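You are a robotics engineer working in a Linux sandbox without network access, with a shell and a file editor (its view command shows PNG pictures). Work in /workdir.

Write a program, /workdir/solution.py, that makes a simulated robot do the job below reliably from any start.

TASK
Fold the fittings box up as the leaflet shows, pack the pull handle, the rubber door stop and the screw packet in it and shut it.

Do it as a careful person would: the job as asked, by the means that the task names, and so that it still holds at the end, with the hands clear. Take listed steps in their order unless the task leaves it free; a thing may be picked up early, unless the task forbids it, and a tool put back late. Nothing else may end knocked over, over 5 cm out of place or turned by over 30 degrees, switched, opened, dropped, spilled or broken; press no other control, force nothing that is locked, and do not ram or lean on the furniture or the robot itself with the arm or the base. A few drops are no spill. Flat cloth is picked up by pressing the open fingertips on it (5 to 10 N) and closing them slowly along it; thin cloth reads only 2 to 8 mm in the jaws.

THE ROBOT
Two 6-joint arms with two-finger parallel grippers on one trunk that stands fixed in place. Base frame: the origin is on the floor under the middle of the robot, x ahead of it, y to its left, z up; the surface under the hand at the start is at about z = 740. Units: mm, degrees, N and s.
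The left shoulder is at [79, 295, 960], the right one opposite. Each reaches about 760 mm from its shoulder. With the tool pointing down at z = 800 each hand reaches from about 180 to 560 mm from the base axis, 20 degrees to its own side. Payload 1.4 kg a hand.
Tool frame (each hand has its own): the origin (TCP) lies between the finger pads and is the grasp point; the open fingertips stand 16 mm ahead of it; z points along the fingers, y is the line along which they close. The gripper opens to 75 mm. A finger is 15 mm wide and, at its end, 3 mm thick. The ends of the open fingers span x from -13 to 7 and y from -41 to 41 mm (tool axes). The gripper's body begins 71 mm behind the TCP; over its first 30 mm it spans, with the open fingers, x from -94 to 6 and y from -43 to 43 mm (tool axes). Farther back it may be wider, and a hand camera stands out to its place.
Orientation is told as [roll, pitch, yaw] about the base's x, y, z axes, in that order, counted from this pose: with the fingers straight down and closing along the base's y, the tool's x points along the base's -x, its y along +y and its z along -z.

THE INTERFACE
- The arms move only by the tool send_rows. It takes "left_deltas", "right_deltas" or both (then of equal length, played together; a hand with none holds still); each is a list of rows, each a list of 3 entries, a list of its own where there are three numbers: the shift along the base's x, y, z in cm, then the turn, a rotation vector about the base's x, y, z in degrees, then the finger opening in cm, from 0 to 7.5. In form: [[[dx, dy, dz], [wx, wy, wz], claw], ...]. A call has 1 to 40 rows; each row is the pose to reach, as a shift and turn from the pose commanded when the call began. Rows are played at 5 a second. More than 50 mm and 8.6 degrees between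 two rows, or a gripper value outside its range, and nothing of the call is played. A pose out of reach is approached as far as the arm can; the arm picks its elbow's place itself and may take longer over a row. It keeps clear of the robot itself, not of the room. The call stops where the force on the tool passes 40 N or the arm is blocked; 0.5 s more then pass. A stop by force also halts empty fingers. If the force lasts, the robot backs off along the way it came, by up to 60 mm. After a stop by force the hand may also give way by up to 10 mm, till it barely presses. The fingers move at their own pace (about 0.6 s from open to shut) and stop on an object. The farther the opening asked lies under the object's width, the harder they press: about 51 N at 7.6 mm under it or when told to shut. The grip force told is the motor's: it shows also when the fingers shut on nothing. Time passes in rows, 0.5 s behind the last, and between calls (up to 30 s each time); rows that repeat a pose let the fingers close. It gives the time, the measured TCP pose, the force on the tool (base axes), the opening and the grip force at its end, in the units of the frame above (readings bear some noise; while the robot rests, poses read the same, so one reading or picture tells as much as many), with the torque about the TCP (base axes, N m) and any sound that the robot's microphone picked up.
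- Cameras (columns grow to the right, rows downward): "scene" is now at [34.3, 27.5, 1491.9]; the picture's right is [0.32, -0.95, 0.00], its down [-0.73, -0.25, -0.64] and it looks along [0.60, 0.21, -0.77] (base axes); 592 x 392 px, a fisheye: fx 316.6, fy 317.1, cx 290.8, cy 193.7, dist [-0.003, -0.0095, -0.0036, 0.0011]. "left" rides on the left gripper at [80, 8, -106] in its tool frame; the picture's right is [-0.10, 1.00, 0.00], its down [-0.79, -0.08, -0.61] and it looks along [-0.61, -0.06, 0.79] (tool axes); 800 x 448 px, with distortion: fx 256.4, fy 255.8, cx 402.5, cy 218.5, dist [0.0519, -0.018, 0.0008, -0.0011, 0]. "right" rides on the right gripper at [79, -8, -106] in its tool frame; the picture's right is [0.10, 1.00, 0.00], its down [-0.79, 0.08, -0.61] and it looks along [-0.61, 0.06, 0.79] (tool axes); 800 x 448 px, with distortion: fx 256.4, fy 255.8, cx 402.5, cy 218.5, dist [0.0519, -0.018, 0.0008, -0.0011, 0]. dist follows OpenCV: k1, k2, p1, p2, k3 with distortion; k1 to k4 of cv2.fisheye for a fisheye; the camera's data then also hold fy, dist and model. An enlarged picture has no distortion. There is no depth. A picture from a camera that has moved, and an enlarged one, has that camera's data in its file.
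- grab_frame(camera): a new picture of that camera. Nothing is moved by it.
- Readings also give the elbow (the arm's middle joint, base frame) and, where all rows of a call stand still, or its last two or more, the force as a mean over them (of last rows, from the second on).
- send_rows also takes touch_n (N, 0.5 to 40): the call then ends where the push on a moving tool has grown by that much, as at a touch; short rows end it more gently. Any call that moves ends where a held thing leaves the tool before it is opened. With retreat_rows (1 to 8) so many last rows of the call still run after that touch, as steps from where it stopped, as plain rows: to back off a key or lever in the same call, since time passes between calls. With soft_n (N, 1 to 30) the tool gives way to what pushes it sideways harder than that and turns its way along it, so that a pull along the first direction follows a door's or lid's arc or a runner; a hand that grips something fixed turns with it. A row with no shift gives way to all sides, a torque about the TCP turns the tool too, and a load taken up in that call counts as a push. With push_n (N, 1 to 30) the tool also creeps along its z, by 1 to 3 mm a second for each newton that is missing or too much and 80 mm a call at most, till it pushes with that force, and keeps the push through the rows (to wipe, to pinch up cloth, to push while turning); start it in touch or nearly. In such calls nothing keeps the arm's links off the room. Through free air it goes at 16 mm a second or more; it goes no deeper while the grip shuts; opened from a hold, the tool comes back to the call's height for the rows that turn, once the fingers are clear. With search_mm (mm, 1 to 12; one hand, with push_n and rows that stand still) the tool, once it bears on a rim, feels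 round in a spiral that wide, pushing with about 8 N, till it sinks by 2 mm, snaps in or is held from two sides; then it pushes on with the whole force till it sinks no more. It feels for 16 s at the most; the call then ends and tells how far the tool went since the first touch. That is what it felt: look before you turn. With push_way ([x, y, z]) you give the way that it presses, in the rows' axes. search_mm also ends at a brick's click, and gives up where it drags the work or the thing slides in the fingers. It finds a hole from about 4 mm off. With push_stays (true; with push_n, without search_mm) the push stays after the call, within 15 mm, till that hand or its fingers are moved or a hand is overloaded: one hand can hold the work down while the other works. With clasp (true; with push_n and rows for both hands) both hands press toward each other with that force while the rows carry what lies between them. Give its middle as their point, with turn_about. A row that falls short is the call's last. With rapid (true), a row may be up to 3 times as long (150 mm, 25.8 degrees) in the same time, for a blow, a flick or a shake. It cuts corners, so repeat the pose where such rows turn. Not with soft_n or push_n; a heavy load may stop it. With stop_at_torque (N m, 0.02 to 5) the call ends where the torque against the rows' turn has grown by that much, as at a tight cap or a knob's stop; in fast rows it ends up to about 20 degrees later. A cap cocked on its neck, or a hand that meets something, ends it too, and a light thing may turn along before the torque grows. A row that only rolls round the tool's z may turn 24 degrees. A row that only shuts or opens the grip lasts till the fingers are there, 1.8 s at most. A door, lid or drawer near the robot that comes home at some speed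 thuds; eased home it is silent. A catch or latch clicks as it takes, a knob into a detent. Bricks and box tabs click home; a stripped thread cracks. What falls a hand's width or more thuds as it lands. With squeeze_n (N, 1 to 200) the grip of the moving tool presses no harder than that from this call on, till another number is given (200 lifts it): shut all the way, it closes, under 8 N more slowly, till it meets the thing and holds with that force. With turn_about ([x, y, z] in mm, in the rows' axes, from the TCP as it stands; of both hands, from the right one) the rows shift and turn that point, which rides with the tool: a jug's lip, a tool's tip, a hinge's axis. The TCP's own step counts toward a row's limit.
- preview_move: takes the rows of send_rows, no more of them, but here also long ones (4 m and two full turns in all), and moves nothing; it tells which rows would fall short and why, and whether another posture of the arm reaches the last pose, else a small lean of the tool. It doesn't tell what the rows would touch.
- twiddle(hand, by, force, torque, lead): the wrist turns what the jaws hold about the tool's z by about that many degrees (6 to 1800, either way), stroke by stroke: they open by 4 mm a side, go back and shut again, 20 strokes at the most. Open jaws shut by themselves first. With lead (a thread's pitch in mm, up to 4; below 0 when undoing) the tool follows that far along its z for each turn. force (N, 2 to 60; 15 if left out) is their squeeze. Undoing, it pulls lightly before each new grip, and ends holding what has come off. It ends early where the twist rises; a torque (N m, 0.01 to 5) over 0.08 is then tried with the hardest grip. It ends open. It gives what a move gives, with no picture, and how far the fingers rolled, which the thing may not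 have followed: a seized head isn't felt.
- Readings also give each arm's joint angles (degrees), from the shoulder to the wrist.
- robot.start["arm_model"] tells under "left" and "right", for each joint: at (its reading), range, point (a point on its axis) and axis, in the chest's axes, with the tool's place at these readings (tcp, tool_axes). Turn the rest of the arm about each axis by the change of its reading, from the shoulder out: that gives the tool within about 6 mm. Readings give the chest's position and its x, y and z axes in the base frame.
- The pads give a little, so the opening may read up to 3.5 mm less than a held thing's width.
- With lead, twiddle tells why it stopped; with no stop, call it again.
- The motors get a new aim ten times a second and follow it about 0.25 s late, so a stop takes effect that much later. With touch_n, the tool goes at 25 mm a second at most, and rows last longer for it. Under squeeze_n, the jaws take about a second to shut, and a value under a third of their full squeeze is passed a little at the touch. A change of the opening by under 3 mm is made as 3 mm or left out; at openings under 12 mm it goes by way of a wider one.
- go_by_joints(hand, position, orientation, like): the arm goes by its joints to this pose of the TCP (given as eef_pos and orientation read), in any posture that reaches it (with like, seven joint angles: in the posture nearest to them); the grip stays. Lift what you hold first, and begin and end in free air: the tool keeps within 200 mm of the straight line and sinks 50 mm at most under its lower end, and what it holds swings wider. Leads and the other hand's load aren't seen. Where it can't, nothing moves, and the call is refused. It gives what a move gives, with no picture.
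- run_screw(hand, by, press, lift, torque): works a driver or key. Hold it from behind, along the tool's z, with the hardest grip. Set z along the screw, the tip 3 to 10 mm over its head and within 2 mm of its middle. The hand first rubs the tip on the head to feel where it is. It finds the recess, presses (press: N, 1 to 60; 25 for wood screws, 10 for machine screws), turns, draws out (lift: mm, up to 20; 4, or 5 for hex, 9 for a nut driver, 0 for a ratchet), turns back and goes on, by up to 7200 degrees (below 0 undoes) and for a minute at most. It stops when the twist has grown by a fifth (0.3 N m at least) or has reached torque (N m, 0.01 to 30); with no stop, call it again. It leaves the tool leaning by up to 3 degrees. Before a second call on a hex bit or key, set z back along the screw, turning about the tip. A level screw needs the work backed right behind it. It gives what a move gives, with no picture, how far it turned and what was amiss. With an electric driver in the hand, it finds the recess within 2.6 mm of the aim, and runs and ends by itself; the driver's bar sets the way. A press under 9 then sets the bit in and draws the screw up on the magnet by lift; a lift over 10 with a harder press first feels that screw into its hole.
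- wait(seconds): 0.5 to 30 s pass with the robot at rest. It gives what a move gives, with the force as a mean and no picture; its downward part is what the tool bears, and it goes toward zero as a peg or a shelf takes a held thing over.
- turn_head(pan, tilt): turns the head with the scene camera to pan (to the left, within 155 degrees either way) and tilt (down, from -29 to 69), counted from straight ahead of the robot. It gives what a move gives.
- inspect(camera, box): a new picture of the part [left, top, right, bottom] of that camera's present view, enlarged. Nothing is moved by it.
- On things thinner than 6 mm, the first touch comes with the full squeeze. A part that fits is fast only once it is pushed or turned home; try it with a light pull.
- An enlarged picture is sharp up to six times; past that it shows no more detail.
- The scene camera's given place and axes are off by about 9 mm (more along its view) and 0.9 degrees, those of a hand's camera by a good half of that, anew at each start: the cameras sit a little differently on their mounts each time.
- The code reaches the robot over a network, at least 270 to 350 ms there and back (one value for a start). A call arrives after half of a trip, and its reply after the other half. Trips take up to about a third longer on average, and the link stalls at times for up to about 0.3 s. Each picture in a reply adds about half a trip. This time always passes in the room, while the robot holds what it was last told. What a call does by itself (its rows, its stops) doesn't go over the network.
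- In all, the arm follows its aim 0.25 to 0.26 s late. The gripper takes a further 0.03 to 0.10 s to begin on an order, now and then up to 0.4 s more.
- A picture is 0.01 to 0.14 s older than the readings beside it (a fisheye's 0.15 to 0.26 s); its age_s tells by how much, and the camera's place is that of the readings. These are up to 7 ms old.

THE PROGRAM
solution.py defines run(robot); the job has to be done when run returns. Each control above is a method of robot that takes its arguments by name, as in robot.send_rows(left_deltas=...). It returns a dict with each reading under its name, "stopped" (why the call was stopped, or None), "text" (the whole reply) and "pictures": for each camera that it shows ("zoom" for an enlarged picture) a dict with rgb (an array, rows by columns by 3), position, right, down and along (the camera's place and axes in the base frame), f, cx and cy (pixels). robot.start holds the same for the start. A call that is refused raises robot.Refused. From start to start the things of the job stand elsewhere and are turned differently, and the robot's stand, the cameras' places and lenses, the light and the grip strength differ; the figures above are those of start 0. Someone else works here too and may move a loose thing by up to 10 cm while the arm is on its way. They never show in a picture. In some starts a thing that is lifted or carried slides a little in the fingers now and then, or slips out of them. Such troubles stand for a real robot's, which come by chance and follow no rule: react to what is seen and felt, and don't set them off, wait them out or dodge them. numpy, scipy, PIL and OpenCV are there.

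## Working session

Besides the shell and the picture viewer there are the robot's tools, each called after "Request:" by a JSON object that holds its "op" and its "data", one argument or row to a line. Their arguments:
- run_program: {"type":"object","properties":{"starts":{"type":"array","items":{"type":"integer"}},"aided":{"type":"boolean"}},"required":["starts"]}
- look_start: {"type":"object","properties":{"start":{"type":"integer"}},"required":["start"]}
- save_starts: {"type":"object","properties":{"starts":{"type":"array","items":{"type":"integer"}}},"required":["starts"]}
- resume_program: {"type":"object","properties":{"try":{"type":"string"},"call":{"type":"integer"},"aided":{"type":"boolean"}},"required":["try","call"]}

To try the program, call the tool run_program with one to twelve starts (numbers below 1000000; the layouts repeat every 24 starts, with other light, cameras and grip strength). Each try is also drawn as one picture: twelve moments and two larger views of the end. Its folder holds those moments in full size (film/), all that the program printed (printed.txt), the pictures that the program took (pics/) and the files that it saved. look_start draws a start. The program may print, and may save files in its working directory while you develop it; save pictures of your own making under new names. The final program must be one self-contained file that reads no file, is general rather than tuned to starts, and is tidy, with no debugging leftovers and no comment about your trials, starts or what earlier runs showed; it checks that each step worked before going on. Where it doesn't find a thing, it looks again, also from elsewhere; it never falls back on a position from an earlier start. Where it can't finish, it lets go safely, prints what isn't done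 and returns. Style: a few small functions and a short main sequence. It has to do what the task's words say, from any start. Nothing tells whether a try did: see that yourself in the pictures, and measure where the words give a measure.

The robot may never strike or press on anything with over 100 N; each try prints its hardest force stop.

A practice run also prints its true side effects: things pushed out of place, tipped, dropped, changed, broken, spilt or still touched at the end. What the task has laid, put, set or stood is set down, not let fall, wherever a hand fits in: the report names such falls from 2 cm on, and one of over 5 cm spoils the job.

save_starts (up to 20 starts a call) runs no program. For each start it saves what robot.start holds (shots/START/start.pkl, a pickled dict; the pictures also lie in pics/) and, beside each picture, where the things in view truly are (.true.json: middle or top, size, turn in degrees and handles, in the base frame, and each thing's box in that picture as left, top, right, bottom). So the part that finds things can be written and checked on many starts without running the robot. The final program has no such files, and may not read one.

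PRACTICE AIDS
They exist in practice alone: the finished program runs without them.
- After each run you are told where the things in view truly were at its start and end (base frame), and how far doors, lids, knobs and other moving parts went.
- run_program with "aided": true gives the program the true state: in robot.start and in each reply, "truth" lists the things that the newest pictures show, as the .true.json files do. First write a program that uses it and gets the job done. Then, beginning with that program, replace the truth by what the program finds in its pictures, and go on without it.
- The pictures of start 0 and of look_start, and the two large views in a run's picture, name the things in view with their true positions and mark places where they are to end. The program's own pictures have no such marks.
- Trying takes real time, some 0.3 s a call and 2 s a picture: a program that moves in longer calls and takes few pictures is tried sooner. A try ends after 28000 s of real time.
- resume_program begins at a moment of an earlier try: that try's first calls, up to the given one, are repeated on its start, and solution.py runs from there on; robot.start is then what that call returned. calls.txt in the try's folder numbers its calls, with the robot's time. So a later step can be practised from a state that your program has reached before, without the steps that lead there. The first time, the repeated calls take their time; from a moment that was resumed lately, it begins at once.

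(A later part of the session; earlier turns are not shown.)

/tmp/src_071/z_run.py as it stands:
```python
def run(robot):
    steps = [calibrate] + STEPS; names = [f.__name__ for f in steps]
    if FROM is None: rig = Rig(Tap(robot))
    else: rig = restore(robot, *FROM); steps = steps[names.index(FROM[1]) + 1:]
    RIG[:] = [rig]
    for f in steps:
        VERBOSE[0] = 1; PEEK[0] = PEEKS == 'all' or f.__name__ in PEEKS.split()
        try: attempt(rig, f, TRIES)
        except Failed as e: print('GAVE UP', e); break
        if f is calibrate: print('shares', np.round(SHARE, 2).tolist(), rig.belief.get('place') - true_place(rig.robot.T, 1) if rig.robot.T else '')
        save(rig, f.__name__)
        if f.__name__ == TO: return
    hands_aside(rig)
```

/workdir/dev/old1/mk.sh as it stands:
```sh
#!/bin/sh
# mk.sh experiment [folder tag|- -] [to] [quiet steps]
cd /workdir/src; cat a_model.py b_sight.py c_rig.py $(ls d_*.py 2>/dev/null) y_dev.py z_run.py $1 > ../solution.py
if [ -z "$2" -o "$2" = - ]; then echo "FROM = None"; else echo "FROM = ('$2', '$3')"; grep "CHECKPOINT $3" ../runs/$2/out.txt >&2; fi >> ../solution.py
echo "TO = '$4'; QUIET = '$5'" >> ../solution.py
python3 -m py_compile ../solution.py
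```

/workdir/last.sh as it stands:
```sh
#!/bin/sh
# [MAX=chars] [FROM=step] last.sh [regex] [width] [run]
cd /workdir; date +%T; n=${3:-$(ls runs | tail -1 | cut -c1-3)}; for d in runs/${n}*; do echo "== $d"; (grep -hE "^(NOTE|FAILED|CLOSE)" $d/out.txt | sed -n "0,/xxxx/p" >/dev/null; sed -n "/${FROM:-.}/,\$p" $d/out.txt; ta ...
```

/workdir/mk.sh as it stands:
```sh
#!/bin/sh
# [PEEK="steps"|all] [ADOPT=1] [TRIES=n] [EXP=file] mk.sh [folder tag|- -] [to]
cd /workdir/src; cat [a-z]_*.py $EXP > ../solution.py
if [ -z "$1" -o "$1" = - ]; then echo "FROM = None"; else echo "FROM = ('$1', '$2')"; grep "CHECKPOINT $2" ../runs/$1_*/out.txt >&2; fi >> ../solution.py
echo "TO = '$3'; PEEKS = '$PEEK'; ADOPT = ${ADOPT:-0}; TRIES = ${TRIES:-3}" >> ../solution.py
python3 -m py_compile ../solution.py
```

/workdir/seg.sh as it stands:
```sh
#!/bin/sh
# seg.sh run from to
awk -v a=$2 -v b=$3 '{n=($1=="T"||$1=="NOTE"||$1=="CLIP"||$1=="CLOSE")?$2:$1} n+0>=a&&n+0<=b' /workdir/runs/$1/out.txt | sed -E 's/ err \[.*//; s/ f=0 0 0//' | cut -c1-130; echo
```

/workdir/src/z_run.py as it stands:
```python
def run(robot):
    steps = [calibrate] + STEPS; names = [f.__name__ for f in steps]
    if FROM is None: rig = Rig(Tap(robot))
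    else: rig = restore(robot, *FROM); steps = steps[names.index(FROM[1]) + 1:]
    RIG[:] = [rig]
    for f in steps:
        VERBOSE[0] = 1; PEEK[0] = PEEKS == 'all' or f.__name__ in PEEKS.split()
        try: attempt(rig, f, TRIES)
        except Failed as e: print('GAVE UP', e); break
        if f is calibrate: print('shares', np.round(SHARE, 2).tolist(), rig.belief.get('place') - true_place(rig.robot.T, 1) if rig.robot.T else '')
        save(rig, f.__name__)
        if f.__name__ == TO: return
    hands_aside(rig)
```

Request:
{"op": "run_program", "data": {
  "starts": [11,9,2,0,1,5,20,3],
  "aided": true
}}

```text
start 11: the program ran to its end; ended at 903 s after 336 calls; force stops 0; side effects: none; picture: runs/075_start11/film.png
truly, at the start (base frame, mm): fittings box middle [296.0, 37.0, 741.0], turned 13.0 degrees; pull handle middle [593.0, 356.0, 750.0], turned -10.0 degrees; fittings box inside top [296.0, 38.0, 743.0], turned 13.0 degrees; rubber door stop middle [417.0, 352.0, 750.0], turned -99.0 degrees; screw packet middle [410.0, -292.0, 750.0], turned 19.0 degrees; fittings box wall top middle [326.0, -89.0, 741.0], turned to -0.0 degrees (shut 90.0, open 0.0); fittings box front wall middle [319.0, -62.0, 741.0], turned to -0.0 degrees (shut 90.0, open 0.0); fittings box inner wall middle [332.0, -116.0, 741.0], turned to -0.0 degrees (shut 90.0, open 0.0); fittings box right lid wing middle [363.0, 258.0, 741.0], turned to 0.0 degrees (shut 90.0, open 0.0); electric cross screwdriver middle [434.0, 520.0, 899.0], turned -90.0 degrees; fittings box lid flap middle [230.0, 318.0, 741.0], turned to 0.0 degrees (shut 90.0, open 0.0); fittings box right front ear middle [442.0, -34.0, 741.0], turned to -0.0 degrees (shut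 90.0, open 0.0); fittings box lid middle [251.0, 229.0, 741.0], turned to 0.0 degrees (shut 90.0, open 0.0); fittings box left front ear middle [197.0, -92.0, 741.0], turned to -0.0 degrees (shut 90.0, open 0.0); way bar (green end pushed in: it drives in; red: o middle [429.0, 520.0, 848.0], slid to 5.0 (shut -5.0, open 5.0); fittings box right back ear middle [396.0, 164.0, 741.0], turned to 0.0 degrees (shut 90.0, open 0.0)
truly, at the end (base frame, mm): fittings box middle [396.0, -102.0, 741.0], turned -4.0 degrees; rubber door stop middle [338.0, -104.0, 753.0], turned -104.0 degrees; electric cross screwdriver middle [434.0, 520.0, 899.0], turned -90.0 degrees; way bar (green end pushed in: it drives in; red: o middle [429.0, 520.0, 848.0], slid to 5.0 (shut -5.0, open 5.0); screw block middle [320.0, 540.0, 750.0], turned -90.0 degrees; electric cross screwdriver shaft middle [435.0, 520.0, 795.0], turned to -0.0 degrees (shut 0.0, open 360.0); tool block middle [435.0, 520.0, 775.0], turned -90.0 degrees; hub cap middle [250.0, 655.0, 745.0], turned 0.0 degrees; hub cap middle [250.0, 710.0, 745.0], turned 0.0 degrees; fittings box wall top middle [391.0, -175.0, 791.0], turned to 82.2 degrees (shut 90.0, open 0.0); fittings box front wall middle [391.0, -179.0, 766.0], turned to 89.5 degrees (shut 90.0, open 0.0); fittings box inner wall middle [391.0, -172.0, 767.0], turned to 96.8 degrees (shut 90.0, open 0.0); fittings box lid flap middle [391.0, -167.0, 764.0], turned to 84.7 degrees (shut 90.0, open 0.0); nylon wheel middle [250.0, 780.0, 745.0], turned -90.0 degrees; fittings box left side middle [294.0, -95.0, 766.0], turned to 89.7 degrees (shut 90.0, open 0.0); fittings box left lid wing middle [299.0, -91.0, 768.0], turned to 89.3 degrees (shut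 90.0, open 0.0)
truly, parts that move: fittings box wall top turns from 90 (shut) to 0 (open) degrees: -0 at the start, -0 to 92.9 on the way, 82.2 at the end; fittings box front wall turns from 90 (shut) to 0 (open) degrees: -0 at the start, -0.1 to 91.2 on the way, 89.5 at the end; fittings box inner wall turns from 90 (shut) to 0 (open) degrees: -0 at the start, -0 to 105.6 on the way, 96.8 at the end; fittings box right lid wing turns from 90 (shut) to 0 (open) degrees: 0 at the start, 0 to 172 on the way, 89.2 at the end; fittings box lid flap turns from 90 (shut) to 0 (open) degrees: 0 at the start, 0 to 106.4 on the way, 84.7 at the end; fittings box right front ear turns from 90 (shut) to 0 (open) degrees: -0 at the start, -8 to 141.1 on the way, 89.6 at the end; fittings box lid turns from 90 (shut) to 0 (open) degrees: 0 at the start, -0.2 to 95.1 on the way, 95 at the end; fittings box left front ear turns from 90 (shut) to 0 (open) degrees: -0 at the start, -11.3 to 140.4 on the way, 89.6 at the end
solution.py:310: RuntimeWarning: invalid value encountered in sqrt
  matches.append(sum(cv2.getRectSubPix(edges[way], size, spot) for spot in spots)**power)

start 9: the program ran to its end; ended at 957 s after 345 calls; force stops 0; side effects: none; picture: runs/075_start9/film.png
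truly, at the start (base frame, mm): fittings box middle [441.0, -26.0, 741.0], turned 14.0 degrees; pull handle middle [314.0, 316.0, 750.0], turned 60.0 degrees; fittings box inside top [440.0, -24.0, 743.0], turned 14.0 degrees; rubber door stop middle [454.0, 457.0, 750.0], turned -16.0 degrees; screw packet middle [500.0, -251.0, 750.0], turned 124.0 degrees; fittings box lid flap middle [370.0, 254.0, 741.0], turned to 0.0 degrees (shut 90.0, open 0.0); fittings box lid middle [392.0, 165.0, 741.0], turned to 0.0 degrees (shut 90.0, open 0.0); fittings box left lid wing middle [279.0, 140.0, 741.0], turned to 0.0 degrees (shut 90.0, open 0.0); fittings box back wall middle [416.0, 72.0, 741.0], turned to -0.0 degrees (shut 90.0, open 0.0); fittings box right lid wing middle [503.0, 197.0, 741.0], turned to 0.0 degrees (shut 90.0, open 0.0); fittings box left back ear middle [294.0, 41.0, 741.0], turned to 0.0 degrees (shut 90.0, open 0.0); fittings box left side middle [318.0, -57.0, 741.0], turned to 0.0 degrees (shut 90.0, open 0.0); fittings box left front ear middle [344.0, -156.0, 741.0], turned to -0.0 degrees (shut 90.0, open 0.0); fittings box right back ear middle [538.0, 103.0, 741.0], turned to 0.0 degrees (shut 90.0, open 0.0); fittings box front wall middle [466.0, -124.0, 741.0], turned to -0.0 degrees (shut 90.0, open 0.0); fittings box wall top middle [472.0, -151.0, 741.0], turned to -0.0 degrees (shut 90.0, open 0.0)
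truly, at the end (base frame, mm): fittings box middle [394.0, -111.0, 741.0], turned 2.0 degrees; rubber door stop middle [337.0, -119.0, 753.0], turned -11.0 degrees; hanger screw middle [420.0, 553.0, 762.0], turned 0.0 degrees; hanger screw middle [420.0, 578.0, 762.0], turned 0.0 degrees; electric cross screwdriver middle [534.0, 570.0, 899.0], turned -90.0 degrees; hanger screw middle [420.0, 603.0, 762.0], turned 0.0 degrees; screw block middle [420.0, 590.0, 750.0], turned -90.0 degrees; hanger screw middle [420.0, 628.0, 762.0], turned 0.0 degrees; way bar (green end pushed in: it drives in; red: o middle [529.0, 570.0, 848.0], slid to 5.0 (shut -5.0, open 5.0); fittings box wall top middle [397.0, -184.0, 791.0], turned to 84.7 degrees (shut 90.0, open 0.0); tool block middle [535.0, 570.0, 775.0], turned -90.0 degrees; fittings box front wall middle [397.0, -188.0, 766.0], turned to 89.4 degrees (shut 90.0, open 0.0); fittings box inner wall middle [396.0, -181.0, 767.0], turned to 94.4 degrees (shut 90.0, open 0.0); fittings box lid flap middle [396.0, -176.0, 764.0], turned to 84.7 degrees (shut 90.0, open 0.0); fittings box left side middle [292.0, -115.0, 766.0], turned to 89.7 degrees (shut 90.0, open 0.0); fittings box left lid wing middle [296.0, -110.0, 768.0], turned to 89.1 degrees (shut 90.0, open 0.0)
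truly, parts that move: fittings box lid flap turns from 90 (shut) to 0 (open) degrees: 0 at the start, 0 to 108.6 on the way, 84.7 at the end; fittings box lid turns from 90 (shut) to 0 (open) degrees: 0 at the start, -0.3 to 95 on the way, 95 at the end; fittings box left lid wing turns from 90 (shut) to 0 (open) degrees: 0 at the start, 0 to 171.2 on the way, 89.1 at the end; fittings box back wall turns from 90 (shut) to 0 (open) degrees: -0 at the start, -0.1 to 90.5 on the way, 87.6 at the end; fittings box right lid wing turns from 90 (shut) to 0 (open) degrees: 0 at the start, 0 to 169.3 on the way, 89 at the end; fittings box left back ear turns from 90 (shut) to 0 (open) degrees: 0 at the start, -11.7 to 163.7 on the way, 89.7 at the end; fittings box left side turns from 90 (shut) to 0 (open) degrees: 0 at the start, 0 to 140.7 on the way, 89.7 at the end; fittings box left front ear turns from 90 (shut) to 0 (open) degrees: -0 at the start, -11.7 to 139.6 on the way, 89.6 at the end
solution.py:310: RuntimeWarning: invalid value encountered in sqrt
  matches.append(sum(cv2.getRectSubPix(edges[way], size, spot) for spot in spots)**power)

start 2: the program ran to its end; ended at 697 s after 251 calls; force stops 0; side effects: none; picture: runs/075_start2/film.png
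truly, at the start (base frame, mm): fittings box middle [345.0, 123.0, 741.0], turned 153.0 degrees; pull handle middle [246.0, 372.0, 750.0], turned 102.0 degrees; fittings box inside top [344.0, 121.0, 743.0], turned 153.0 degrees; rubber door stop middle [517.0, 322.0, 750.0], turned 25.0 degrees; screw packet middle [452.0, -214.0, 750.0], turned -142.0 degrees; fittings box right front ear middle [279.0, 272.0, 741.0], turned to -0.0 degrees (shut 90.0, open 0.0); fittings box lid middle [254.0, -52.0, 741.0], turned to 0.0 degrees (shut 90.0, open 0.0); fittings box inner wall middle [416.0, 262.0, 741.0], turned to -0.0 degrees (shut 90.0, open 0.0); fittings box wall top middle [404.0, 238.0, 741.0], turned to -0.0 degrees (shut 90.0, open 0.0); fittings box back wall middle [298.0, 33.0, 741.0], turned to -0.0 degrees (shut 90.0, open 0.0); fittings box front wall middle [391.0, 213.0, 741.0], turned to -0.0 degrees (shut 90.0, open 0.0); fittings box right side middle [232.0, 181.0, 741.0], turned to 0.0 degrees (shut 90.0, open 0.0); electric cross screwdriver middle [434.0, 570.0, 899.0], turned -90.0 degrees; fittings box right lid wing middle [150.0, -2.0, 741.0], turned to 0.0 degrees (shut 90.0, open 0.0); fittings box left lid wing middle [356.0, -108.0, 741.0], turned to 0.0 degrees (shut 90.0, open 0.0); fittings box lid flap middle [212.0, -134.0, 741.0], turned to 0.0 degrees (shut 90.0, open 0.0)
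truly, at the end (base frame, mm): fittings box middle [393.0, 85.0, 742.0], turned 178.0 degrees; pull handle middle [246.0, 372.0, 750.0], turned 102.0 degrees; fittings box inside top [393.0, 84.0, 743.0], turned 178.0 degrees; rubber door stop middle [517.0, 322.0, 750.0], turned 25.0 degrees; screw packet middle [396.0, -298.0, 750.0], turned 180.0 degrees; electric cross screwdriver middle [434.0, 570.0, 899.0], turned -90.0 degrees; screw block middle [320.0, 590.0, 750.0], turned -90.0 degrees; tool block middle [435.0, 570.0, 775.0], turned -90.0 degrees; fittings box lid flap middle [385.0, -203.0, 742.0], turned to 0.0 degrees (shut 90.0, open 0.0); fittings box wall top middle [395.0, 159.0, 791.0], turned to 78.2 degrees (shut 90.0, open 0.0); fittings box front wall middle [395.0, 162.0, 766.0], turned to 89.5 degrees (shut 90.0, open 0.0); fittings box inner wall middle [395.0, 155.0, 768.0], turned to 100.8 degrees (shut 90.0, open 0.0); fittings box right lid wing middle [272.0, -112.0, 742.0], turned to 0.2 degrees (shut 90.0, open 0.0)
truly, parts that move: fittings box right front ear turns from 90 (shut) to 0 (open) degrees: -0 at the start, -15.3 to 138.2 on the way, 89.6 at the end; fittings box lid turns from 90 (shut) to 0 (open) degrees: 0 at the start, 0 to 0.1 on the way, 0 at the end; fittings box inner wall turns from 90 (shut) to 0 (open) degrees: -0 at the start, -0 to 110.3 on the way, 100.8 at the end; fittings box wall top turns from 90 (shut) to 0 (open) degrees: -0 at the start, -0.2 to 84 on the way, 78.2 at the end; fittings box back wall turns from 90 (shut) to 0 (open) degrees: -0 at the start, -0.1 to 0.2 on the way, -0.1 at the end; fittings box front wall turns from 90 (shut) to 0 (open) degrees: -0 at the start, -0.1 to 90.5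 on the way, 89.5 at the end; fittings box right side turns from 90 (shut) to 0 (open) degrees: 0 at the start, 0 to 142.2 on the way, 88.7 at the end; fittings box right lid wing turns from 90 (shut) to 0 (open) degrees: 0 at the start, 0 to 0.2 on the way, 0.2 at the end
solution.py:310: RuntimeWarning: invalid value encountered in sqrt
  matches.append(sum(cv2.getRectSubPix(edges[way], size, spot) for spot in spots)**power)

start 0: the program ran to its end; ended at 1003 s after 365 calls; force stops 0; side effects: none; picture: runs/075_start0/film.png
truly, at the start (base frame, mm): fittings box middle [345.0, -37.0, 741.0], turned 20.0 degrees; pull handle middle [533.0, 265.0, 750.0], turned -34.0 degrees; fittings box inside top [344.0, -36.0, 743.0], turned 20.0 degrees; rubber door stop middle [571.0, 407.0, 750.0], turned -9.0 degrees; screw packet middle [680.0, -237.0, 750.0], turned -61.0 degrees; fittings box front wall middle [380.0, -132.0, 741.0], turned to -0.0 degrees (shut 90.0, open 0.0); fittings box left side middle [226.0, -81.0, 741.0], turned to 0.0 degrees (shut 90.0, open 0.0); fittings box wall top middle [389.0, -159.0, 741.0], turned to -0.0 degrees (shut 90.0, open 0.0); fittings box left front ear middle [262.0, -177.0, 741.0], turned to -0.0 degrees (shut 90.0, open 0.0); fittings box inner wall middle [399.0, -184.0, 741.0], turned to -0.0 degrees (shut 90.0, open 0.0); fittings box back wall middle [310.0, 58.0, 741.0], turned to -0.0 degrees (shut 90.0, open 0.0); fittings box left back ear middle [192.0, 14.0, 741.0], turned to 0.0 degrees (shut 90.0, open 0.0); fittings box right lid wing middle [384.0, 191.0, 741.0], turned to 0.0 degrees (shut 90.0, open 0.0); fittings box right side middle [463.0, 6.0, 741.0], turned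 to 0.0 degrees (shut 90.0, open 0.0); fittings box lid flap middle [245.0, 234.0, 741.0], turned to 0.0 degrees (shut 90.0, open 0.0); fittings box lid middle [277.0, 148.0, 741.0], turned to -0.0 degrees (shut 90.0, open 0.0)
truly, at the end (base frame, mm): fittings box middle [393.0, -103.0, 741.0], turned 1.0 degrees; rubber door stop middle [337.0, -114.0, 753.0], turned -37.0 degrees; electric cross screwdriver middle [484.0, 520.0, 899.0], turned -90.0 degrees; way bar (green end pushed in: it drives in; red: o middle [479.0, 520.0, 848.0], slid to 5.0 (shut -5.0, open 5.0); screw block middle [370.0, 540.0, 750.0], turned -90.0 degrees; electric cross screwdriver shaft middle [485.0, 520.0, 795.0], turned to -0.0 degrees (shut 0.0, open 360.0); hub cap middle [300.0, 655.0, 745.0], turned 0.0 degrees; tool block middle [485.0, 520.0, 775.0], turned -90.0 degrees; hub cap middle [300.0, 710.0, 745.0], turned 0.0 degrees; fittings box wall top middle [395.0, -176.0, 791.0], turned to 87.5 degrees (shut 90.0, open 0.0); fittings box front wall middle [395.0, -179.0, 766.0], turned to 89.4 degrees (shut 90.0, open 0.0); nylon wheel middle [300.0, 780.0, 745.0], turned -90.0 degrees; fittings box inner wall middle [395.0, -172.0, 767.0], turned to 91.7 degrees (shut 90.0, open 0.0); fittings box lid flap middle [395.0, -168.0, 764.0], turned to 84.7 degrees (shut 90.0, open 0.0); fittings box left side middle [291.0, -105.0, 766.0], turned to 89.7 degrees (shut 90.0, open 0.0); fittings box left lid wing middle [296.0, -100.0, 768.0], turned to 90.7 degrees (shut 90.0, open 0.0)
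truly, parts that move: fittings box front wall turns from 90 (shut) to 0 (open) degrees: -0 at the start, -0.1 to 90.5 on the way, 89.4 at the end; fittings box left side turns from 90 (shut) to 0 (open) degrees: 0 at the start, 0 to 142.3 on the way, 89.7 at the end; fittings box wall top turns from 90 (shut) to 0 (open) degrees: -0 at the start, -0.2 to 97.6 on the way, 87.5 at the end; fittings box left front ear turns from 90 (shut) to 0 (open) degrees: -0 at the start, -16.3 to 138.8 on the way, 89.6 at the end; fittings box inner wall turns from 90 (shut) to 0 (open) degrees: -0 at the start, -0 to 104.3 on the way, 91.7 at the end; fittings box back wall turns from 90 (shut) to 0 (open) degrees: -0 at the start, -1.3 to 90.6 on the way, 87.6 at the end; fittings box left back ear turns from 90 (shut) to 0 (open) degrees: 0 at the start, -16.3 to 164.6 on the way, 89.6 at the end; fittings box right lid wing turns from 90 (shut) to 0 (open) degrees: 0 at the start, 0 to 172 on the way, 91.2 at the end
solution.py:310: RuntimeWarning: invalid value encountered in sqrt
  matches.append(sum(cv2.getRectSubPix(edges[way], size, spot) for spot in spots)**power)

start 1: the program ran to its end; ended at 976 s after 358 calls; force stops 0; side effects: none; picture: runs/075_start1/film.png
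truly, at the start (base frame, mm): fittings box middle [489.0, -105.0, 741.0], turned 2.0 degrees; pull handle middle [587.0, 306.0, 750.0], turned -35.0 degrees; fittings box inside top [489.0, -104.0, 743.0], turned 2.0 degrees; rubber door stop middle [446.0, 262.0, 750.0], turned -62.0 degrees; screw packet middle [679.0, -95.0, 750.0], turned 38.0 degrees; hanger screw middle [470.0, 478.0, 762.0], turned 0.0 degrees; hanger screw middle [470.0, 453.0, 762.0], turned 0.0 degrees; hanger screw middle [470.0, 503.0, 762.0], turned 0.0 degrees; hanger screw middle [470.0, 528.0, 762.0], turned 0.0 degrees; screw block middle [470.0, 490.0, 750.0], turned -90.0 degrees; hub cap middle [400.0, 660.0, 745.0], turned 0.0 degrees; electric cross screwdriver middle [584.0, 470.0, 899.0], turned -90.0 degrees; way bar (green end pushed in: it drives in; red: o middle [579.0, 470.0, 848.0], slid to 5.0 (shut -5.0, open 5.0); fittings box inner wall middle [495.0, -262.0, 741.0], turned to -0.0 degrees (shut 90.0, open 0.0); fittings box left front ear middle [367.0, -212.0, 741.0], turned to -0.0 degrees (shut 90.0, open 0.0); electric cross screwdriver shaft middle [585.0, 470.0, 795.0], turned to -0.0 degrees (shut 0.0, open 360.0)
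truly, at the end (base frame, mm): fittings box middle [388.0, -99.0, 741.0], turned -1.0 degrees; rubber door stop middle [333.0, -107.0, 753.0], turned -46.0 degrees; hanger screw middle [470.0, 478.0, 762.0], turned 0.0 degrees; hanger screw middle [470.0, 453.0, 762.0], turned 0.0 degrees; hanger screw middle [470.0, 503.0, 762.0], turned 0.0 degrees; hanger screw middle [470.0, 528.0, 762.0], turned 0.0 degrees; screw block middle [470.0, 490.0, 750.0], turned -90.0 degrees; electric cross screwdriver middle [584.0, 470.0, 899.0], turned -90.0 degrees; way bar (green end pushed in: it drives in; red: o middle [579.0, 470.0, 848.0], slid to 5.0 (shut -5.0, open 5.0); fittings box wall top middle [388.0, -172.0, 790.0], turned to 94.8 degrees (shut 90.0, open 0.0); tool block middle [585.0, 470.0, 775.0], turned -90.0 degrees; fittings box front wall middle [387.0, -176.0, 766.0], turned to 89.4 degrees (shut 90.0, open 0.0); fittings box inner wall middle [388.0, -168.0, 766.0], turned to 84.3 degrees (shut 90.0, open 0.0); fittings box lid flap middle [388.0, -164.0, 765.0], turned to 85.1 degrees (shut 90.0, open 0.0); fittings box left side middle [287.0, -98.0, 766.0], turned to 89.8 degrees (shut 90.0, open 0.0); fittings box left lid wing middle [292.0, -93.0, 769.0], turned to 90.5 degrees (shut 90.0, open 0.0)
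truly, parts that move: way bar (green end pushed in: it drives in; red: o slides from -5 (shut) to 5 (open) mm: 5 at the start, 5 to 5 on the way, 5 at the end; fittings box inner wall turns from 90 (shut) to 0 (open) degrees: -0 at the start, -0 to 109.2 on the way, 84.3 at the end; fittings box left front ear turns from 90 (shut) to 0 (open) degrees: -0 at the start, -10.3 to 137.5 on the way, 89.6 at the end; electric cross screwdriver shaft turns from 0 (shut) to 360 (open) degrees: -0 at the start, -0 to -0 on the way, -0 at the end; fittings box left side turns from 90 (shut) to 0 (open) degrees: 0 at the start, 0 to 140 on the way, 89.8 at the end; fittings box left lid wing turns from 90 (shut) to 0 (open) degrees: 0 at the start, 0 to 172 on the way, 90.5 at the end; fittings box wall top turns from 90 (shut) to 0 (open) degrees: -0 at the start, -0.2 to 95 on the way, 94.8 at the end; fittings box lid flap turns from 90 (shut) to 0 (open) degrees: 0 at the start, 0 to 109.6 on the way, 85.1 at the end
solution.py:310: RuntimeWarning: invalid value encountered in sqrt
  matches.append(sum(cv2.getRectSubPix(edges[way], size, spot) for spot in spots)**power)

start 5: the program ran to its end; ended at 948 s after 347 calls; force stops 0; side effects: none; picture: runs/075_start5/film.png
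truly, at the start (base frame, mm): fittings box middle [455.0, -45.0, 741.0], turned -22.0 degrees; pull handle middle [651.0, 240.0, 750.0], turned 128.0 degrees; fittings box inside top [456.0, -44.0, 743.0], turned -22.0 degrees; rubber door stop middle [505.0, 334.0, 750.0], turned 179.0 degrees; screw packet middle [641.0, -370.0, 750.0], turned 121.0 degrees; fittings box left front ear middle [300.0, -92.0, 741.0], turned to -0.0 degrees (shut 90.0, open 0.0); fittings box left back ear middle [377.0, 96.0, 741.0], turned to 0.0 degrees (shut 90.0, open 0.0); fittings box front wall middle [417.0, -139.0, 741.0], turned to -0.0 degrees (shut 90.0, open 0.0); fittings box wall top middle [406.0, -165.0, 741.0], turned to -0.0 degrees (shut 90.0, open 0.0); fittings box left side middle [338.0, 3.0, 741.0], turned to 0.0 degrees (shut 90.0, open 0.0); fittings box inner wall middle [396.0, -190.0, 741.0], turned to -0.0 degrees (shut 90.0, open 0.0); fittings box left lid wing middle [424.0, 184.0, 741.0], turned to 0.0 degrees (shut 90.0, open 0.0); fittings box back wall middle [494.0, 48.0, 741.0], turned to -0.0 degrees (shut 90.0, open 0.0); fittings box lid middle [530.0, 137.0, 741.0], turned to 0.0 degrees (shut 90.0, open 0.0); fittings box right front ear middle [533.0, -188.0, 741.0], turned to -0.0 degrees (shut 90.0, open 0.0); fittings box right side middle [572.0, -93.0, 741.0], turned to 0.0 degrees (shut 90.0, open 0.0)
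truly, at the end (base frame, mm): fittings box middle [384.0, -109.0, 741.0], turned -4.0 degrees; rubber door stop middle [332.0, -113.0, 753.0], turned 175.0 degrees; hanger screw middle [470.0, 478.0, 762.0], turned 0.0 degrees; hanger screw middle [470.0, 453.0, 762.0], turned 0.0 degrees; hanger screw middle [470.0, 503.0, 762.0], turned 0.0 degrees; hanger screw middle [470.0, 528.0, 762.0], turned 0.0 degrees; screw block middle [470.0, 490.0, 750.0], turned -90.0 degrees; electric cross screwdriver middle [584.0, 470.0, 899.0], turned -90.0 degrees; way bar (green end pushed in: it drives in; red: o middle [579.0, 470.0, 848.0], slid to 5.0 (shut -5.0, open 5.0); fittings box wall top middle [378.0, -182.0, 791.0], turned to 89.1 degrees (shut 90.0, open 0.0); fittings box front wall middle [378.0, -185.0, 766.0], turned to 89.4 degrees (shut 90.0, open 0.0); electric cross screwdriver shaft middle [585.0, 470.0, 795.0], turned to -0.0 degrees (shut 0.0, open 360.0); fittings box inner wall middle [378.0, -178.0, 767.0], turned to 90.1 degrees (shut 90.0, open 0.0); fittings box lid flap middle [379.0, -174.0, 764.0], turned to 84.6 degrees (shut 90.0, open 0.0); tool block middle [585.0, 470.0, 775.0], turned -90.0 degrees; fittings box left side middle [282.0, -101.0, 766.0], turned to 89.7 degrees (shut 90.0, open 0.0)
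truly, parts that move: fittings box left front ear turns from 90 (shut) to 0 (open) degrees: -0 at the start, -11.3 to 141 on the way, 89.6 at the end; fittings box left back ear turns from 90 (shut) to 0 (open) degrees: 0 at the start, -11.2 to 163.7 on the way, 90.1 at the end; fittings box front wall turns from 90 (shut) to 0 (open) degrees: -0 at the start, -0.1 to 92.4 on the way, 89.4 at the end; fittings box wall top turns from 90 (shut) to 0 (open) degrees: -0 at the start, -0 to 97.5 on the way, 89.1 at the end; fittings box left side turns from 90 (shut) to 0 (open) degrees: 0 at the start, 0 to 140.4 on the way, 89.7 at the end; fittings box inner wall turns from 90 (shut) to 0 (open) degrees: -0 at the start, -0 to 104.5 on the way, 90.1 at the end; fittings box left lid wing turns from 90 (shut) to 0 (open) degrees: 0 at the start, 0 to 169.8 on the way, 88.7 at the end; fittings box back wall turns from 90 (shut) to 0 (open) degrees: -0 at the start, -1.4 to 90.6 on the way, 87.6 at the end
solution.py:310: RuntimeWarning: invalid value encountered in sqrt
  matches.append(sum(cv2.getRectSubPix(edges[way], size, spot) for spot in spots)**power)

start 20: the program ran to its end; ended at 940 s after 354 calls; force stops 0; side effects: none; picture: runs/075_start20/film.png
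truly, at the start (base frame, mm): fittings box middle [395.0, 34.0, 741.0], turned -7.0 degrees; pull handle middle [637.0, 175.0, 750.0], turned 119.0 degrees; fittings box inside top [395.0, 35.0, 743.0], turned -7.0 degrees; rubber door stop middle [595.0, 321.0, 750.0], turned 71.0 degrees; screw packet middle [636.0, -31.0, 750.0], turned 104.0 degrees; fittings box wall top middle [378.0, -94.0, 741.0], turned to -0.0 degrees (shut 90.0, open 0.0); fittings box front wall middle [381.0, -67.0, 741.0], turned to -0.0 degrees (shut 90.0, open 0.0); fittings box left lid wing middle [306.0, 247.0, 741.0], turned to 0.0 degrees (shut 90.0, open 0.0); fittings box left front ear middle [256.0, -52.0, 741.0], turned to -0.0 degrees (shut 90.0, open 0.0); fittings box inner wall middle [374.0, -122.0, 741.0], turned to -0.0 degrees (shut 90.0, open 0.0); fittings box left back ear middle [283.0, 150.0, 741.0], turned to 0.0 degrees (shut 90.0, open 0.0); fittings box lid middle [420.0, 229.0, 741.0], turned to 0.0 degrees (shut 90.0, open 0.0); fittings box back wall middle [408.0, 134.0, 741.0], turned to -0.0 degrees (shut 90.0, open 0.0); fittings box left side middle [269.0, 50.0, 741.0], turned to 0.0 degrees (shut 90.0, open 0.0); fittings box lid flap middle [432.0, 320.0, 741.0], turned to 0.0 degrees (shut 90.0, open 0.0); fittings box right front ear middle [506.0, -84.0, 741.0], turned to -0.0 degrees (shut 90.0, open 0.0)
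truly, at the end (base frame, mm): fittings box middle [397.0, -107.0, 741.0], turned -2.0 degrees; rubber door stop middle [339.0, -109.0, 753.0], turned 67.0 degrees; electric cross screwdriver middle [534.0, 620.0, 899.0], turned -90.0 degrees; screw block middle [420.0, 640.0, 750.0], turned -90.0 degrees; fittings box wall top middle [394.0, -180.0, 791.0], turned to 83.8 degrees (shut 90.0, open 0.0); fittings box front wall middle [394.0, -184.0, 766.0], turned to 89.4 degrees (shut 90.0, open 0.0); tool block middle [535.0, 620.0, 775.0], turned -90.0 degrees; fittings box inner wall middle [394.0, -176.0, 767.0], turned to 95.3 degrees (shut 90.0, open 0.0); fittings box lid flap middle [394.0, -172.0, 764.0], turned to 84.7 degrees (shut 90.0, open 0.0); fittings box left side middle [295.0, -103.0, 766.0], turned to 89.7 degrees (shut 90.0, open 0.0); fittings box left lid wing middle [300.0, -98.0, 768.0], turned to 89.2 degrees (shut 90.0, open 0.0); fittings box lid middle [397.0, -100.0, 787.0], turned to 95.0 degrees (shut 90.0, open 0.0)
truly, parts that move: fittings box wall top turns from 90 (shut) to 0 (open) degrees: -0 at the start, -0.1 to 92.4 on the way, 83.8 at the end; fittings box front wall turns from 90 (shut) to 0 (open) degrees: -0 at the start, -0.1 to 93 on the way, 89.4 at the end; fittings box left lid wing turns from 90 (shut) to 0 (open) degrees: 0 at the start, 0 to 172 on the way, 89.2 at the end; fittings box left front ear turns from 90 (shut) to 0 (open) degrees: -0 at the start, -11.6 to 139.4 on the way, 89.6 at the end; fittings box inner wall turns from 90 (shut) to 0 (open) degrees: -0 at the start, -0.1 to 107.3 on the way, 95.3 at the end; fittings box left back ear turns from 90 (shut) to 0 (open) degrees: 0 at the start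, -11.6 to 163.5 on the way, 89.7 at the end; fittings box lid turns from 90 (shut) to 0 (open) degrees: 0 at the start, -0.7 to 95.1 on the way, 95 at the end; fittings box back wall turns from 90 (shut) to 0 (open) degrees: -0 at the start, -1.3 to 90.5 on the way, 87.6 at the end
solution.py:310: RuntimeWarning: invalid value encountered in sqrt
  matches.append(sum(cv2.getRectSubPix(edges[way], size, spot) for spot in spots)**power)

start 3: the program ran to its end; ended at 971 s after 359 calls; force stops 1, the hardest at 40 N; side effects: none; picture: runs/075_start3/film.png
truly, at the start (base frame, mm): fittings box middle [422.0, -105.0, 741.0], turned -169.0 degrees; pull handle middle [515.0, 173.0, 750.0], turned -90.0 degrees; fittings box inside top [422.0, -107.0, 743.0], turned -169.0 degrees; rubber door stop middle [348.0, 220.0, 750.0], turned -158.0 degrees; screw packet middle [745.0, -393.0, 750.0], turned 98.0 degrees; hanger screw middle [470.0, 503.0, 762.0], turned 0.0 degrees; hanger screw middle [470.0, 478.0, 762.0], turned 0.0 degrees; hanger screw middle [470.0, 528.0, 762.0], turned 0.0 degrees; hanger screw middle [470.0, 453.0, 762.0], turned 0.0 degrees; screw block middle [470.0, 490.0, 750.0], turned -90.0 degrees; hub cap middle [400.0, 605.0, 745.0], turned 0.0 degrees; electric cross screwdriver middle [584.0, 470.0, 899.0], turned -90.0 degrees; way bar (green end pushed in: it drives in; red: o middle [579.0, 470.0, 848.0], slid to 5.0 (shut -5.0, open 5.0); hub cap middle [400.0, 660.0, 745.0], turned 0.0 degrees; fittings box right side middle [298.0, -130.0, 741.0], turned to 0.0 degrees (shut 90.0, open 0.0); fittings box right back ear middle [318.0, -228.0, 741.0], turned to 0.0 degrees (shut 90.0, open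 0.0)
truly, at the end (base frame, mm): fittings box middle [393.0, 113.0, 741.0], turned -178.0 degrees; fittings box inside top [393.0, 111.0, 743.0], turned -178.0 degrees; hanger screw middle [470.0, 478.0, 762.0], turned 0.0 degrees; hanger screw middle [470.0, 453.0, 762.0], turned 0.0 degrees; hanger screw middle [470.0, 503.0, 762.0], turned 0.0 degrees; hub cap middle [400.0, 605.0, 745.0], turned 0.0 degrees; hanger screw middle [470.0, 528.0, 762.0], turned 0.0 degrees; screw block middle [470.0, 490.0, 750.0], turned -90.0 degrees; electric cross screwdriver middle [584.0, 470.0, 899.0], turned -90.0 degrees; way bar (green end pushed in: it drives in; red: o middle [579.0, 470.0, 848.0], slid to 5.0 (shut -5.0, open 5.0); fittings box right front ear middle [318.0, 184.0, 766.0], turned to 89.6 degrees (shut 90.0, open 0.0); fittings box wall top middle [390.0, 187.0, 791.0], turned to 86.8 degrees (shut 90.0, open 0.0); fittings box front wall middle [390.0, 190.0, 766.0], turned to 89.4 degrees (shut 90.0, open 0.0); fittings box inner wall middle [390.0, 183.0, 767.0], turned to 92.3 degrees (shut 90.0, open 0.0); electric cross screwdriver shaft middle [585.0, 470.0, 795.0], turned to -0.0 degrees (shut 0.0, open 360.0); fittings box lid flap middle [391.0, 179.0, 764.0], turned to 87.6 degrees (shut 90.0, open 0.0)
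truly, parts that move: way bar (green end pushed in: it drives in; red: o slides from -5 (shut) to 5 (open) mm: 5 at the start, 5 to 5 on the way, 5 at the end; fittings box right side turns from 90 (shut) to 0 (open) degrees: 0 at the start, 0 to 140.2 on the way, 89.5 at the end; fittings box right back ear turns from 90 (shut) to 0 (open) degrees: 0 at the start, -10.8 to 164.4 on the way, 89.8 at the end; fittings box right lid wing turns from 90 (shut) to 0 (open) degrees: 0 at the start, 0 to 172 on the way, 89.2 at the end; fittings box lid flap turns from 90 (shut) to 0 (open) degrees: 0 at the start, 0 to 111.7 on the way, 87.6 at the end; fittings box lid turns from 90 (shut) to 0 (open) degrees: 0 at the start, -0.6 to 92.5 on the way, 92.5 at the end; fittings box back wall turns from 90 (shut) to 0 (open) degrees: -0 at the start, -1.3 to 90.5 on the way, 90.1 at the end; fittings box right front ear turns from 90 (shut) to 0 (open) degrees: -0 at the start, -10.8 to 139.6 on the way, 89.6 at the end
solution.py:310: RuntimeWarning: invalid value encountered in sqrt
  matches.append(sum(cv2.getRectSubPix(edges[way], size, spot) for spot in spots)**power)
```

```bash
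cd /workdir && cat > sum.sh <<'E'
#!/bin/sh
# sum.sh [run] : compact overview
cd /workdir; MAX=${MAX:-1700} ./last.sh "^(NOTE|FAILED|GAVE|CHECK|PICK|   found|$MORE^CLIP|Trace|.*Error)" 150 $1 | sed -E "s/@ (fold_|clear_|place_|raise_)?([a-z])[a-z]*_?([a-z]?)[a-z]* ([0-9]+) t[0-9]+/\2\3\4/g; s/\['heard: click, click'\]/CLICK/g; s/ \(the readings[^;]*;//g; s/ the commanded pose[^;]*//g; s/NOTE //g; s/PICK //g"
E
chmod +x sum.sh; MAX=2300 MORE="   near|" ./sum.sh
```

```text
23:46:41
== runs/075_start0
c25; found 29 pull [535,264,147] 0.92/0.39 e3 rubb [575,408,0] 0.89/0.40 e4 scre [686,-237,120] 0.82/0.18 e6; near 0.91 [-1. 4.]; near 0.88 [-0. 0.];37 pull c11 p12 g16; found 46 pull [402,293,3] 0.90/0.40 e4; near 0.92 [ 0. -1.]; near 0.91 [ 0. -0.];54 scre c63 p36 g59; found 63 scre [393,-348,90] 0.78/0.19 e3;t63;b73;s99;be123;fe147;186 CLICK;f191;w233;f248;b265; near 0.77 [-1. 6.]; near 0.21 [45. 22.];276 pull None; found 281 pull [367,369,0] 0.70/0.46 e3; near 0.87 [1. 5.]; near 0.79 [0. 1.];289 pull c1 p12 g16; found 298 pull [387,-57,0] 0.85/0.43 e5; near 0.80 [-4. 5.]; near 0.77 [ 1. -2.];306 rubb c1 p12 g36; found 315 rubb [341,-114,0] 0.89/0.47 e4; near 0.82 [-0. -5.]; near 0.86 [0. 1.];323 scre c9 p12 g39; found 332 scre [412,-120,0] 0.92/0.28 e6;p332;s364;
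== runs/075_start1
c25; found 29 pull [580,308,147] 0.81/0.41 e7 rubb [439,264,0] 0.89/0.50 e7 scre [679,-90,36] 0.93/0.24 e5; near 0.83 [1. 1.]; near 0.78 [-0. 1.];37 rubb c0 p12 g35; found 46 rubb [394,300,0] 0.85/0.50 e7; near 0.11 [ 22. -30.];50 scre None; found 55 scre [699,-140,36] 0.92/0.24 e7; near 0.68 [9. 3.]; near 0.47 [4. 5.];CLIP 61 right [ 11.7 91.9 11.8 38.8 -14.3 -15. ];CLIP 62 right [ 11.8 92.1 11.8 38.6 -15.7 -16.2];64 scre c34 p43 g39; found 73 scre [400,-349,0] 0.93/0.27 e4;t73;b83;s112;be136;fe160;208 CLICK;f213;w237;f252;b269; near 0.90 [3. 4.]; near 0.87 [-0. 0.];282 pull c5 p12 g16; found 291 pull [381,-51,0] 0.96/0.49 e1; near 0.86 [-1. 4.]; near 0.80 [0. 1.];299 rubb c0 p12 g35; found 308 rubb [332,-102,0] 0.91/0.50 e1; near 0.93 [ 0. -3.]; near 0.94 [ 0. -1.];316 scre c15 p12 g39; found 325 scre [395,-111,0] 0.88/0.21 e2;p325;s357;
== runs/075_start11
c25; found 29 pull [596,349,168] 0.73/0.41 e8 rubb [422,347,0] 0.85/0.40 e7 scre [407,-295,18] 0.84/0.41 e5; near 0.91 [-2. -5.]; near 0.92 [-1. -1.];37 scre c3 p12 g39; found 46 scre [430,-347,0] 0.78/0.41 e6;t46;b56;s91;be115;fe139;181 CLICK;f186;w210;f230;b247; near 0.86 [4. 4.]; near 0.83 [-0. -1.];260 pull c51 p12 g17; found 269 pull [391,-57,177] 0.87/0.51 e6; near 0.81 [4. 1.]; near 0.70 [ 1. -1.];277 rubb c0 p12 g36; found 286 rubb [339,-107,0] 0.89/0.49 e3; near 0.91 [-2. -6.]; near 0.91 [-1. -1.];294 scre c8 p12 g39; found 303 scre [408,-121,174] 0.90/0.36 e5;p303;s335;
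== runs/075_start2
c25; found 29 pull [252,367,102] 0.67/0.48 e8 rubb [523,319,0] 0.86/0.35 e7 scre [460,-216,36] 0.72/0.21 e8; near 0.90 [-3. -7.]; near 0.89 [-1. -2.];37 scre c17 p12 g39; found 46 scre [401,-300,0] 0.74/0.21 e5;t46;b56;CLIP 76 left [-29.9 59.5 77. 87.2 20.9 70.1];s83;be107;fe131;170 CLICK;f175;FAILED 202 the far wing does not stay up ;FAILED 228 the far wing does not stay up ;FAILED 249 the far wing does not stay up ;GAVE UP the far wing does not stay up;
== runs/075_start20
c25; found 29 pull [640,168,120] 0.83/0.39 e8 rubb [599,315,0] 0.87/0.43 e7 scre [640,-38,102] 0.77/0.35 e8; near 0.89 [ 1. -2.]; near 0.86 [1. 0.];37 pull c47 p12 g17; found 46 pull [384,364,0] 0.86/0.38 e6; near 0.73 [9. 2.]; near 0.59 [2. 4.];CLIP 52 right [26.4 89.4 12. 45.4 5.1 15.7];CLIP 53 right [25.5 90.4 12. 44.5 5.1 13.6];54 scre c65 p36 g59; found 63 scre [541,-283,90] 0.78/0.35 e5;t63;b73;s108;be132;fe156;203 CLICK;f208;w232;f247;b264; near 0.89 [-1. 2.]; near 0.86 [0. 1.];277 pull c1 p12 g16; found 286 pull [395,-59,177] 0.88/0.54 e6; near 0.62 [ 3. -1.]; near 0.57 [0. 1.];295 rubb c8 p20 g35; found 304 rubb [342,-112,0] 0.86/0.55 e6; near 0.84 [ 0. -5.]; near 0.75 [0. 0.];312 scre c17 p12 g39; found 321 scre [416,-125,0] 0.90/0.31 e7;p321;s353;
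== runs/075_start3
c25; found 29 pull [518,171,90] 0.85/0.58 e4 rubb [352,220,0] 0.89/0.47 e4 scre [747,-395,96] 0.72/0.41 e3; near 0.88 [1. 6.]; near 0.84 [0. 2.];37 pull c4 p12 g16; found 46 pull [518,296,0] 0.91/0.57 e5; near 0.86 [1. 5.]; near 0.83 [-1. -0.];54 rubb c0 p12 g35; found 63 rubb [384,363,0] 0.90/0.46 e6;t63;b73;s97;be121;fe145;189 CLICK;f194;w218;f233;b251; near 0.91 [-0. 4.]; near 0.83 [-0. 0.];264 pull c13 p12 g16; found 273 pull [394,74,0] 0.87/0.52 e5; near 0.85 [-1. 6.]; near 0.80 [-0. -1.];281 rubb c1 p12 g36; found 290 rubb [341,123,0] 0.91/0.46 e5; near 0.61 [15. 8.]; near 0.59 [-2. 3.];CLIP 296 right [ -9.1 94.3 11.6 27.7 -11.6 -11. ];296 ['stopped in row 5 (right hand): the force on the tool passed its limit at 40 N;299 scre c75 p50 g59; found 308 scre [410,-302,90] 0.78/0.26 e1; near 0.90 [-0. -0.]; near 0.92 [-0. 1.];316 scre c20 p12 g39; found 325 scre [411,119,6] 0.93/0.25 e5;p325;s358;
== runs/075_start5
c25; found 29 pull [658,242,129] 0.93/0.46 e7 rubb [511,335,0] 0.84/0.55 e6 scre [656,-367,120] 0.86/0.38 e15; near 0.93 [3. 1.]; near 0.89 [ 1. -1.];37 pull c79 p12 g17; found 46 pull [387,287,0] 0.88/0.45 e7;t46;CLIP 47 right [ -1.7 -7.8 106.2 86.5 -2.8 1. ];CLIP 50 right [ -2.6 -7.8 104.1 86.6 -0.6 -0.6];CLIP 52 right [ -4.2 -7.7 106.1 86.6 -3. -1.3];CLIP 55 right [ -2.4 -7.8 104.1 86.6 -0.6 -0.5];b56;s81;be111;fe135;179 CLICK;f184;w208;f223;b241;CLIP 242 right [ -3. -7.8 104. 86.6 -3. -1.3]; near 0.89 [0. 4.]; near 0.89 [-0. -1.];254 pull c4 p12 g16; found 263 pull [392,-61,177] 0.85/0.46 e10; near 0.75 [4. 2.]; near 0.71 [-1. 1.];271 rubb c0 p12 g36; found 280 rubb [344,-111,0] 0.90/0.54 e13;CLIP 282 right [ -4.6 -7.7 106.1 86.6 -3. -1.7]; near 0.62 [ 4. -7.]; near 0.66 [ 3. -0.];288 scre c38 p43 g39;CLIP 293 right [ -1.1 -7.8 104.1 86.6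 -0.6 1. ]; found 297 scre [415,-350,0] 0.90/0.43 e14;CLIP 299 right [ -4.6 -7.7 106.1 86.6 -3. -1.7]; near 0.93 [ 0. -3.]; near 0.93 [1. 0.];305 scre c15 p12 g39;CLIP 310 right [ -3.2 -7.8 104. 86.6 -3. -1.2]; found 314 scre [409,-125,0] 0.82/0.44 e13;p314;s346;CLIP 347 right [ -3. -7.8 104. 86.6 -0.6 -1.3];
== runs/075_start9
c25; found 29 pull [324,313,60] 0.83/0.39 e10 rubb [467,456,0] 0.88/0.61 e13 scre [506,-252,120] 0.92/0.38 e6; near 0.75 [2. 7.]; near 0.74 [ 0. -1.];37 pull c3 p12 g16; found 46 pull [369,312,3] 0.79/0.42 e10; near 0.76 [ 3. -3.]; near 0.67 [-0. -0.];54 scre c3 p12 g39; found 63 scre [522,-298,0] 0.76/0.41 e5;t63;b73;s102;be126;fe150;194 CLICK;f199;w223;f238;b256; near 0.46 [3. 7.]; near 0.54 [-0. -1.];269 pull c0 p12 g16; found 278 pull [390,-60,0] 0.87/0.47 e7; near 0.74 [4. 1.]; near 0.65 [-1. 1.];286 rubb c3 p12 g35; found 295 pull [393,-63,3] 0.87/0.48 e10 rubb [346,-115,0] 0.90/0.46 e10; near 0.93 [ 5. -4.]; near 0.94 [-0. -0.];303 scre c0 p12 g39; found 312 scre [418,-124,0] 0.91/0.35 e10;p312;s344;
```

```bash
cd /workdir/src; ls; wc -l *.py; cat mk.sh; ./seg.sh 075_start2 175 202
```

```text
a_model.py
b_sight.py
c_rig.py
d_look.py
e_things.py
f_fold.py
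g_shut.py
x_main.py
y_dev.py
z_run.py
  233 a_model.py
  345 b_sight.py
  205 c_rig.py
  156 d_look.py
  235 e_things.py
  303 f_fold.py
   73 g_shut.py
   36 x_main.py
  138 y_dev.py
   13 z_run.py
 1737 totalcat: mk.sh: No such file or directory
bash: ./seg.sh: No such file or directory
```

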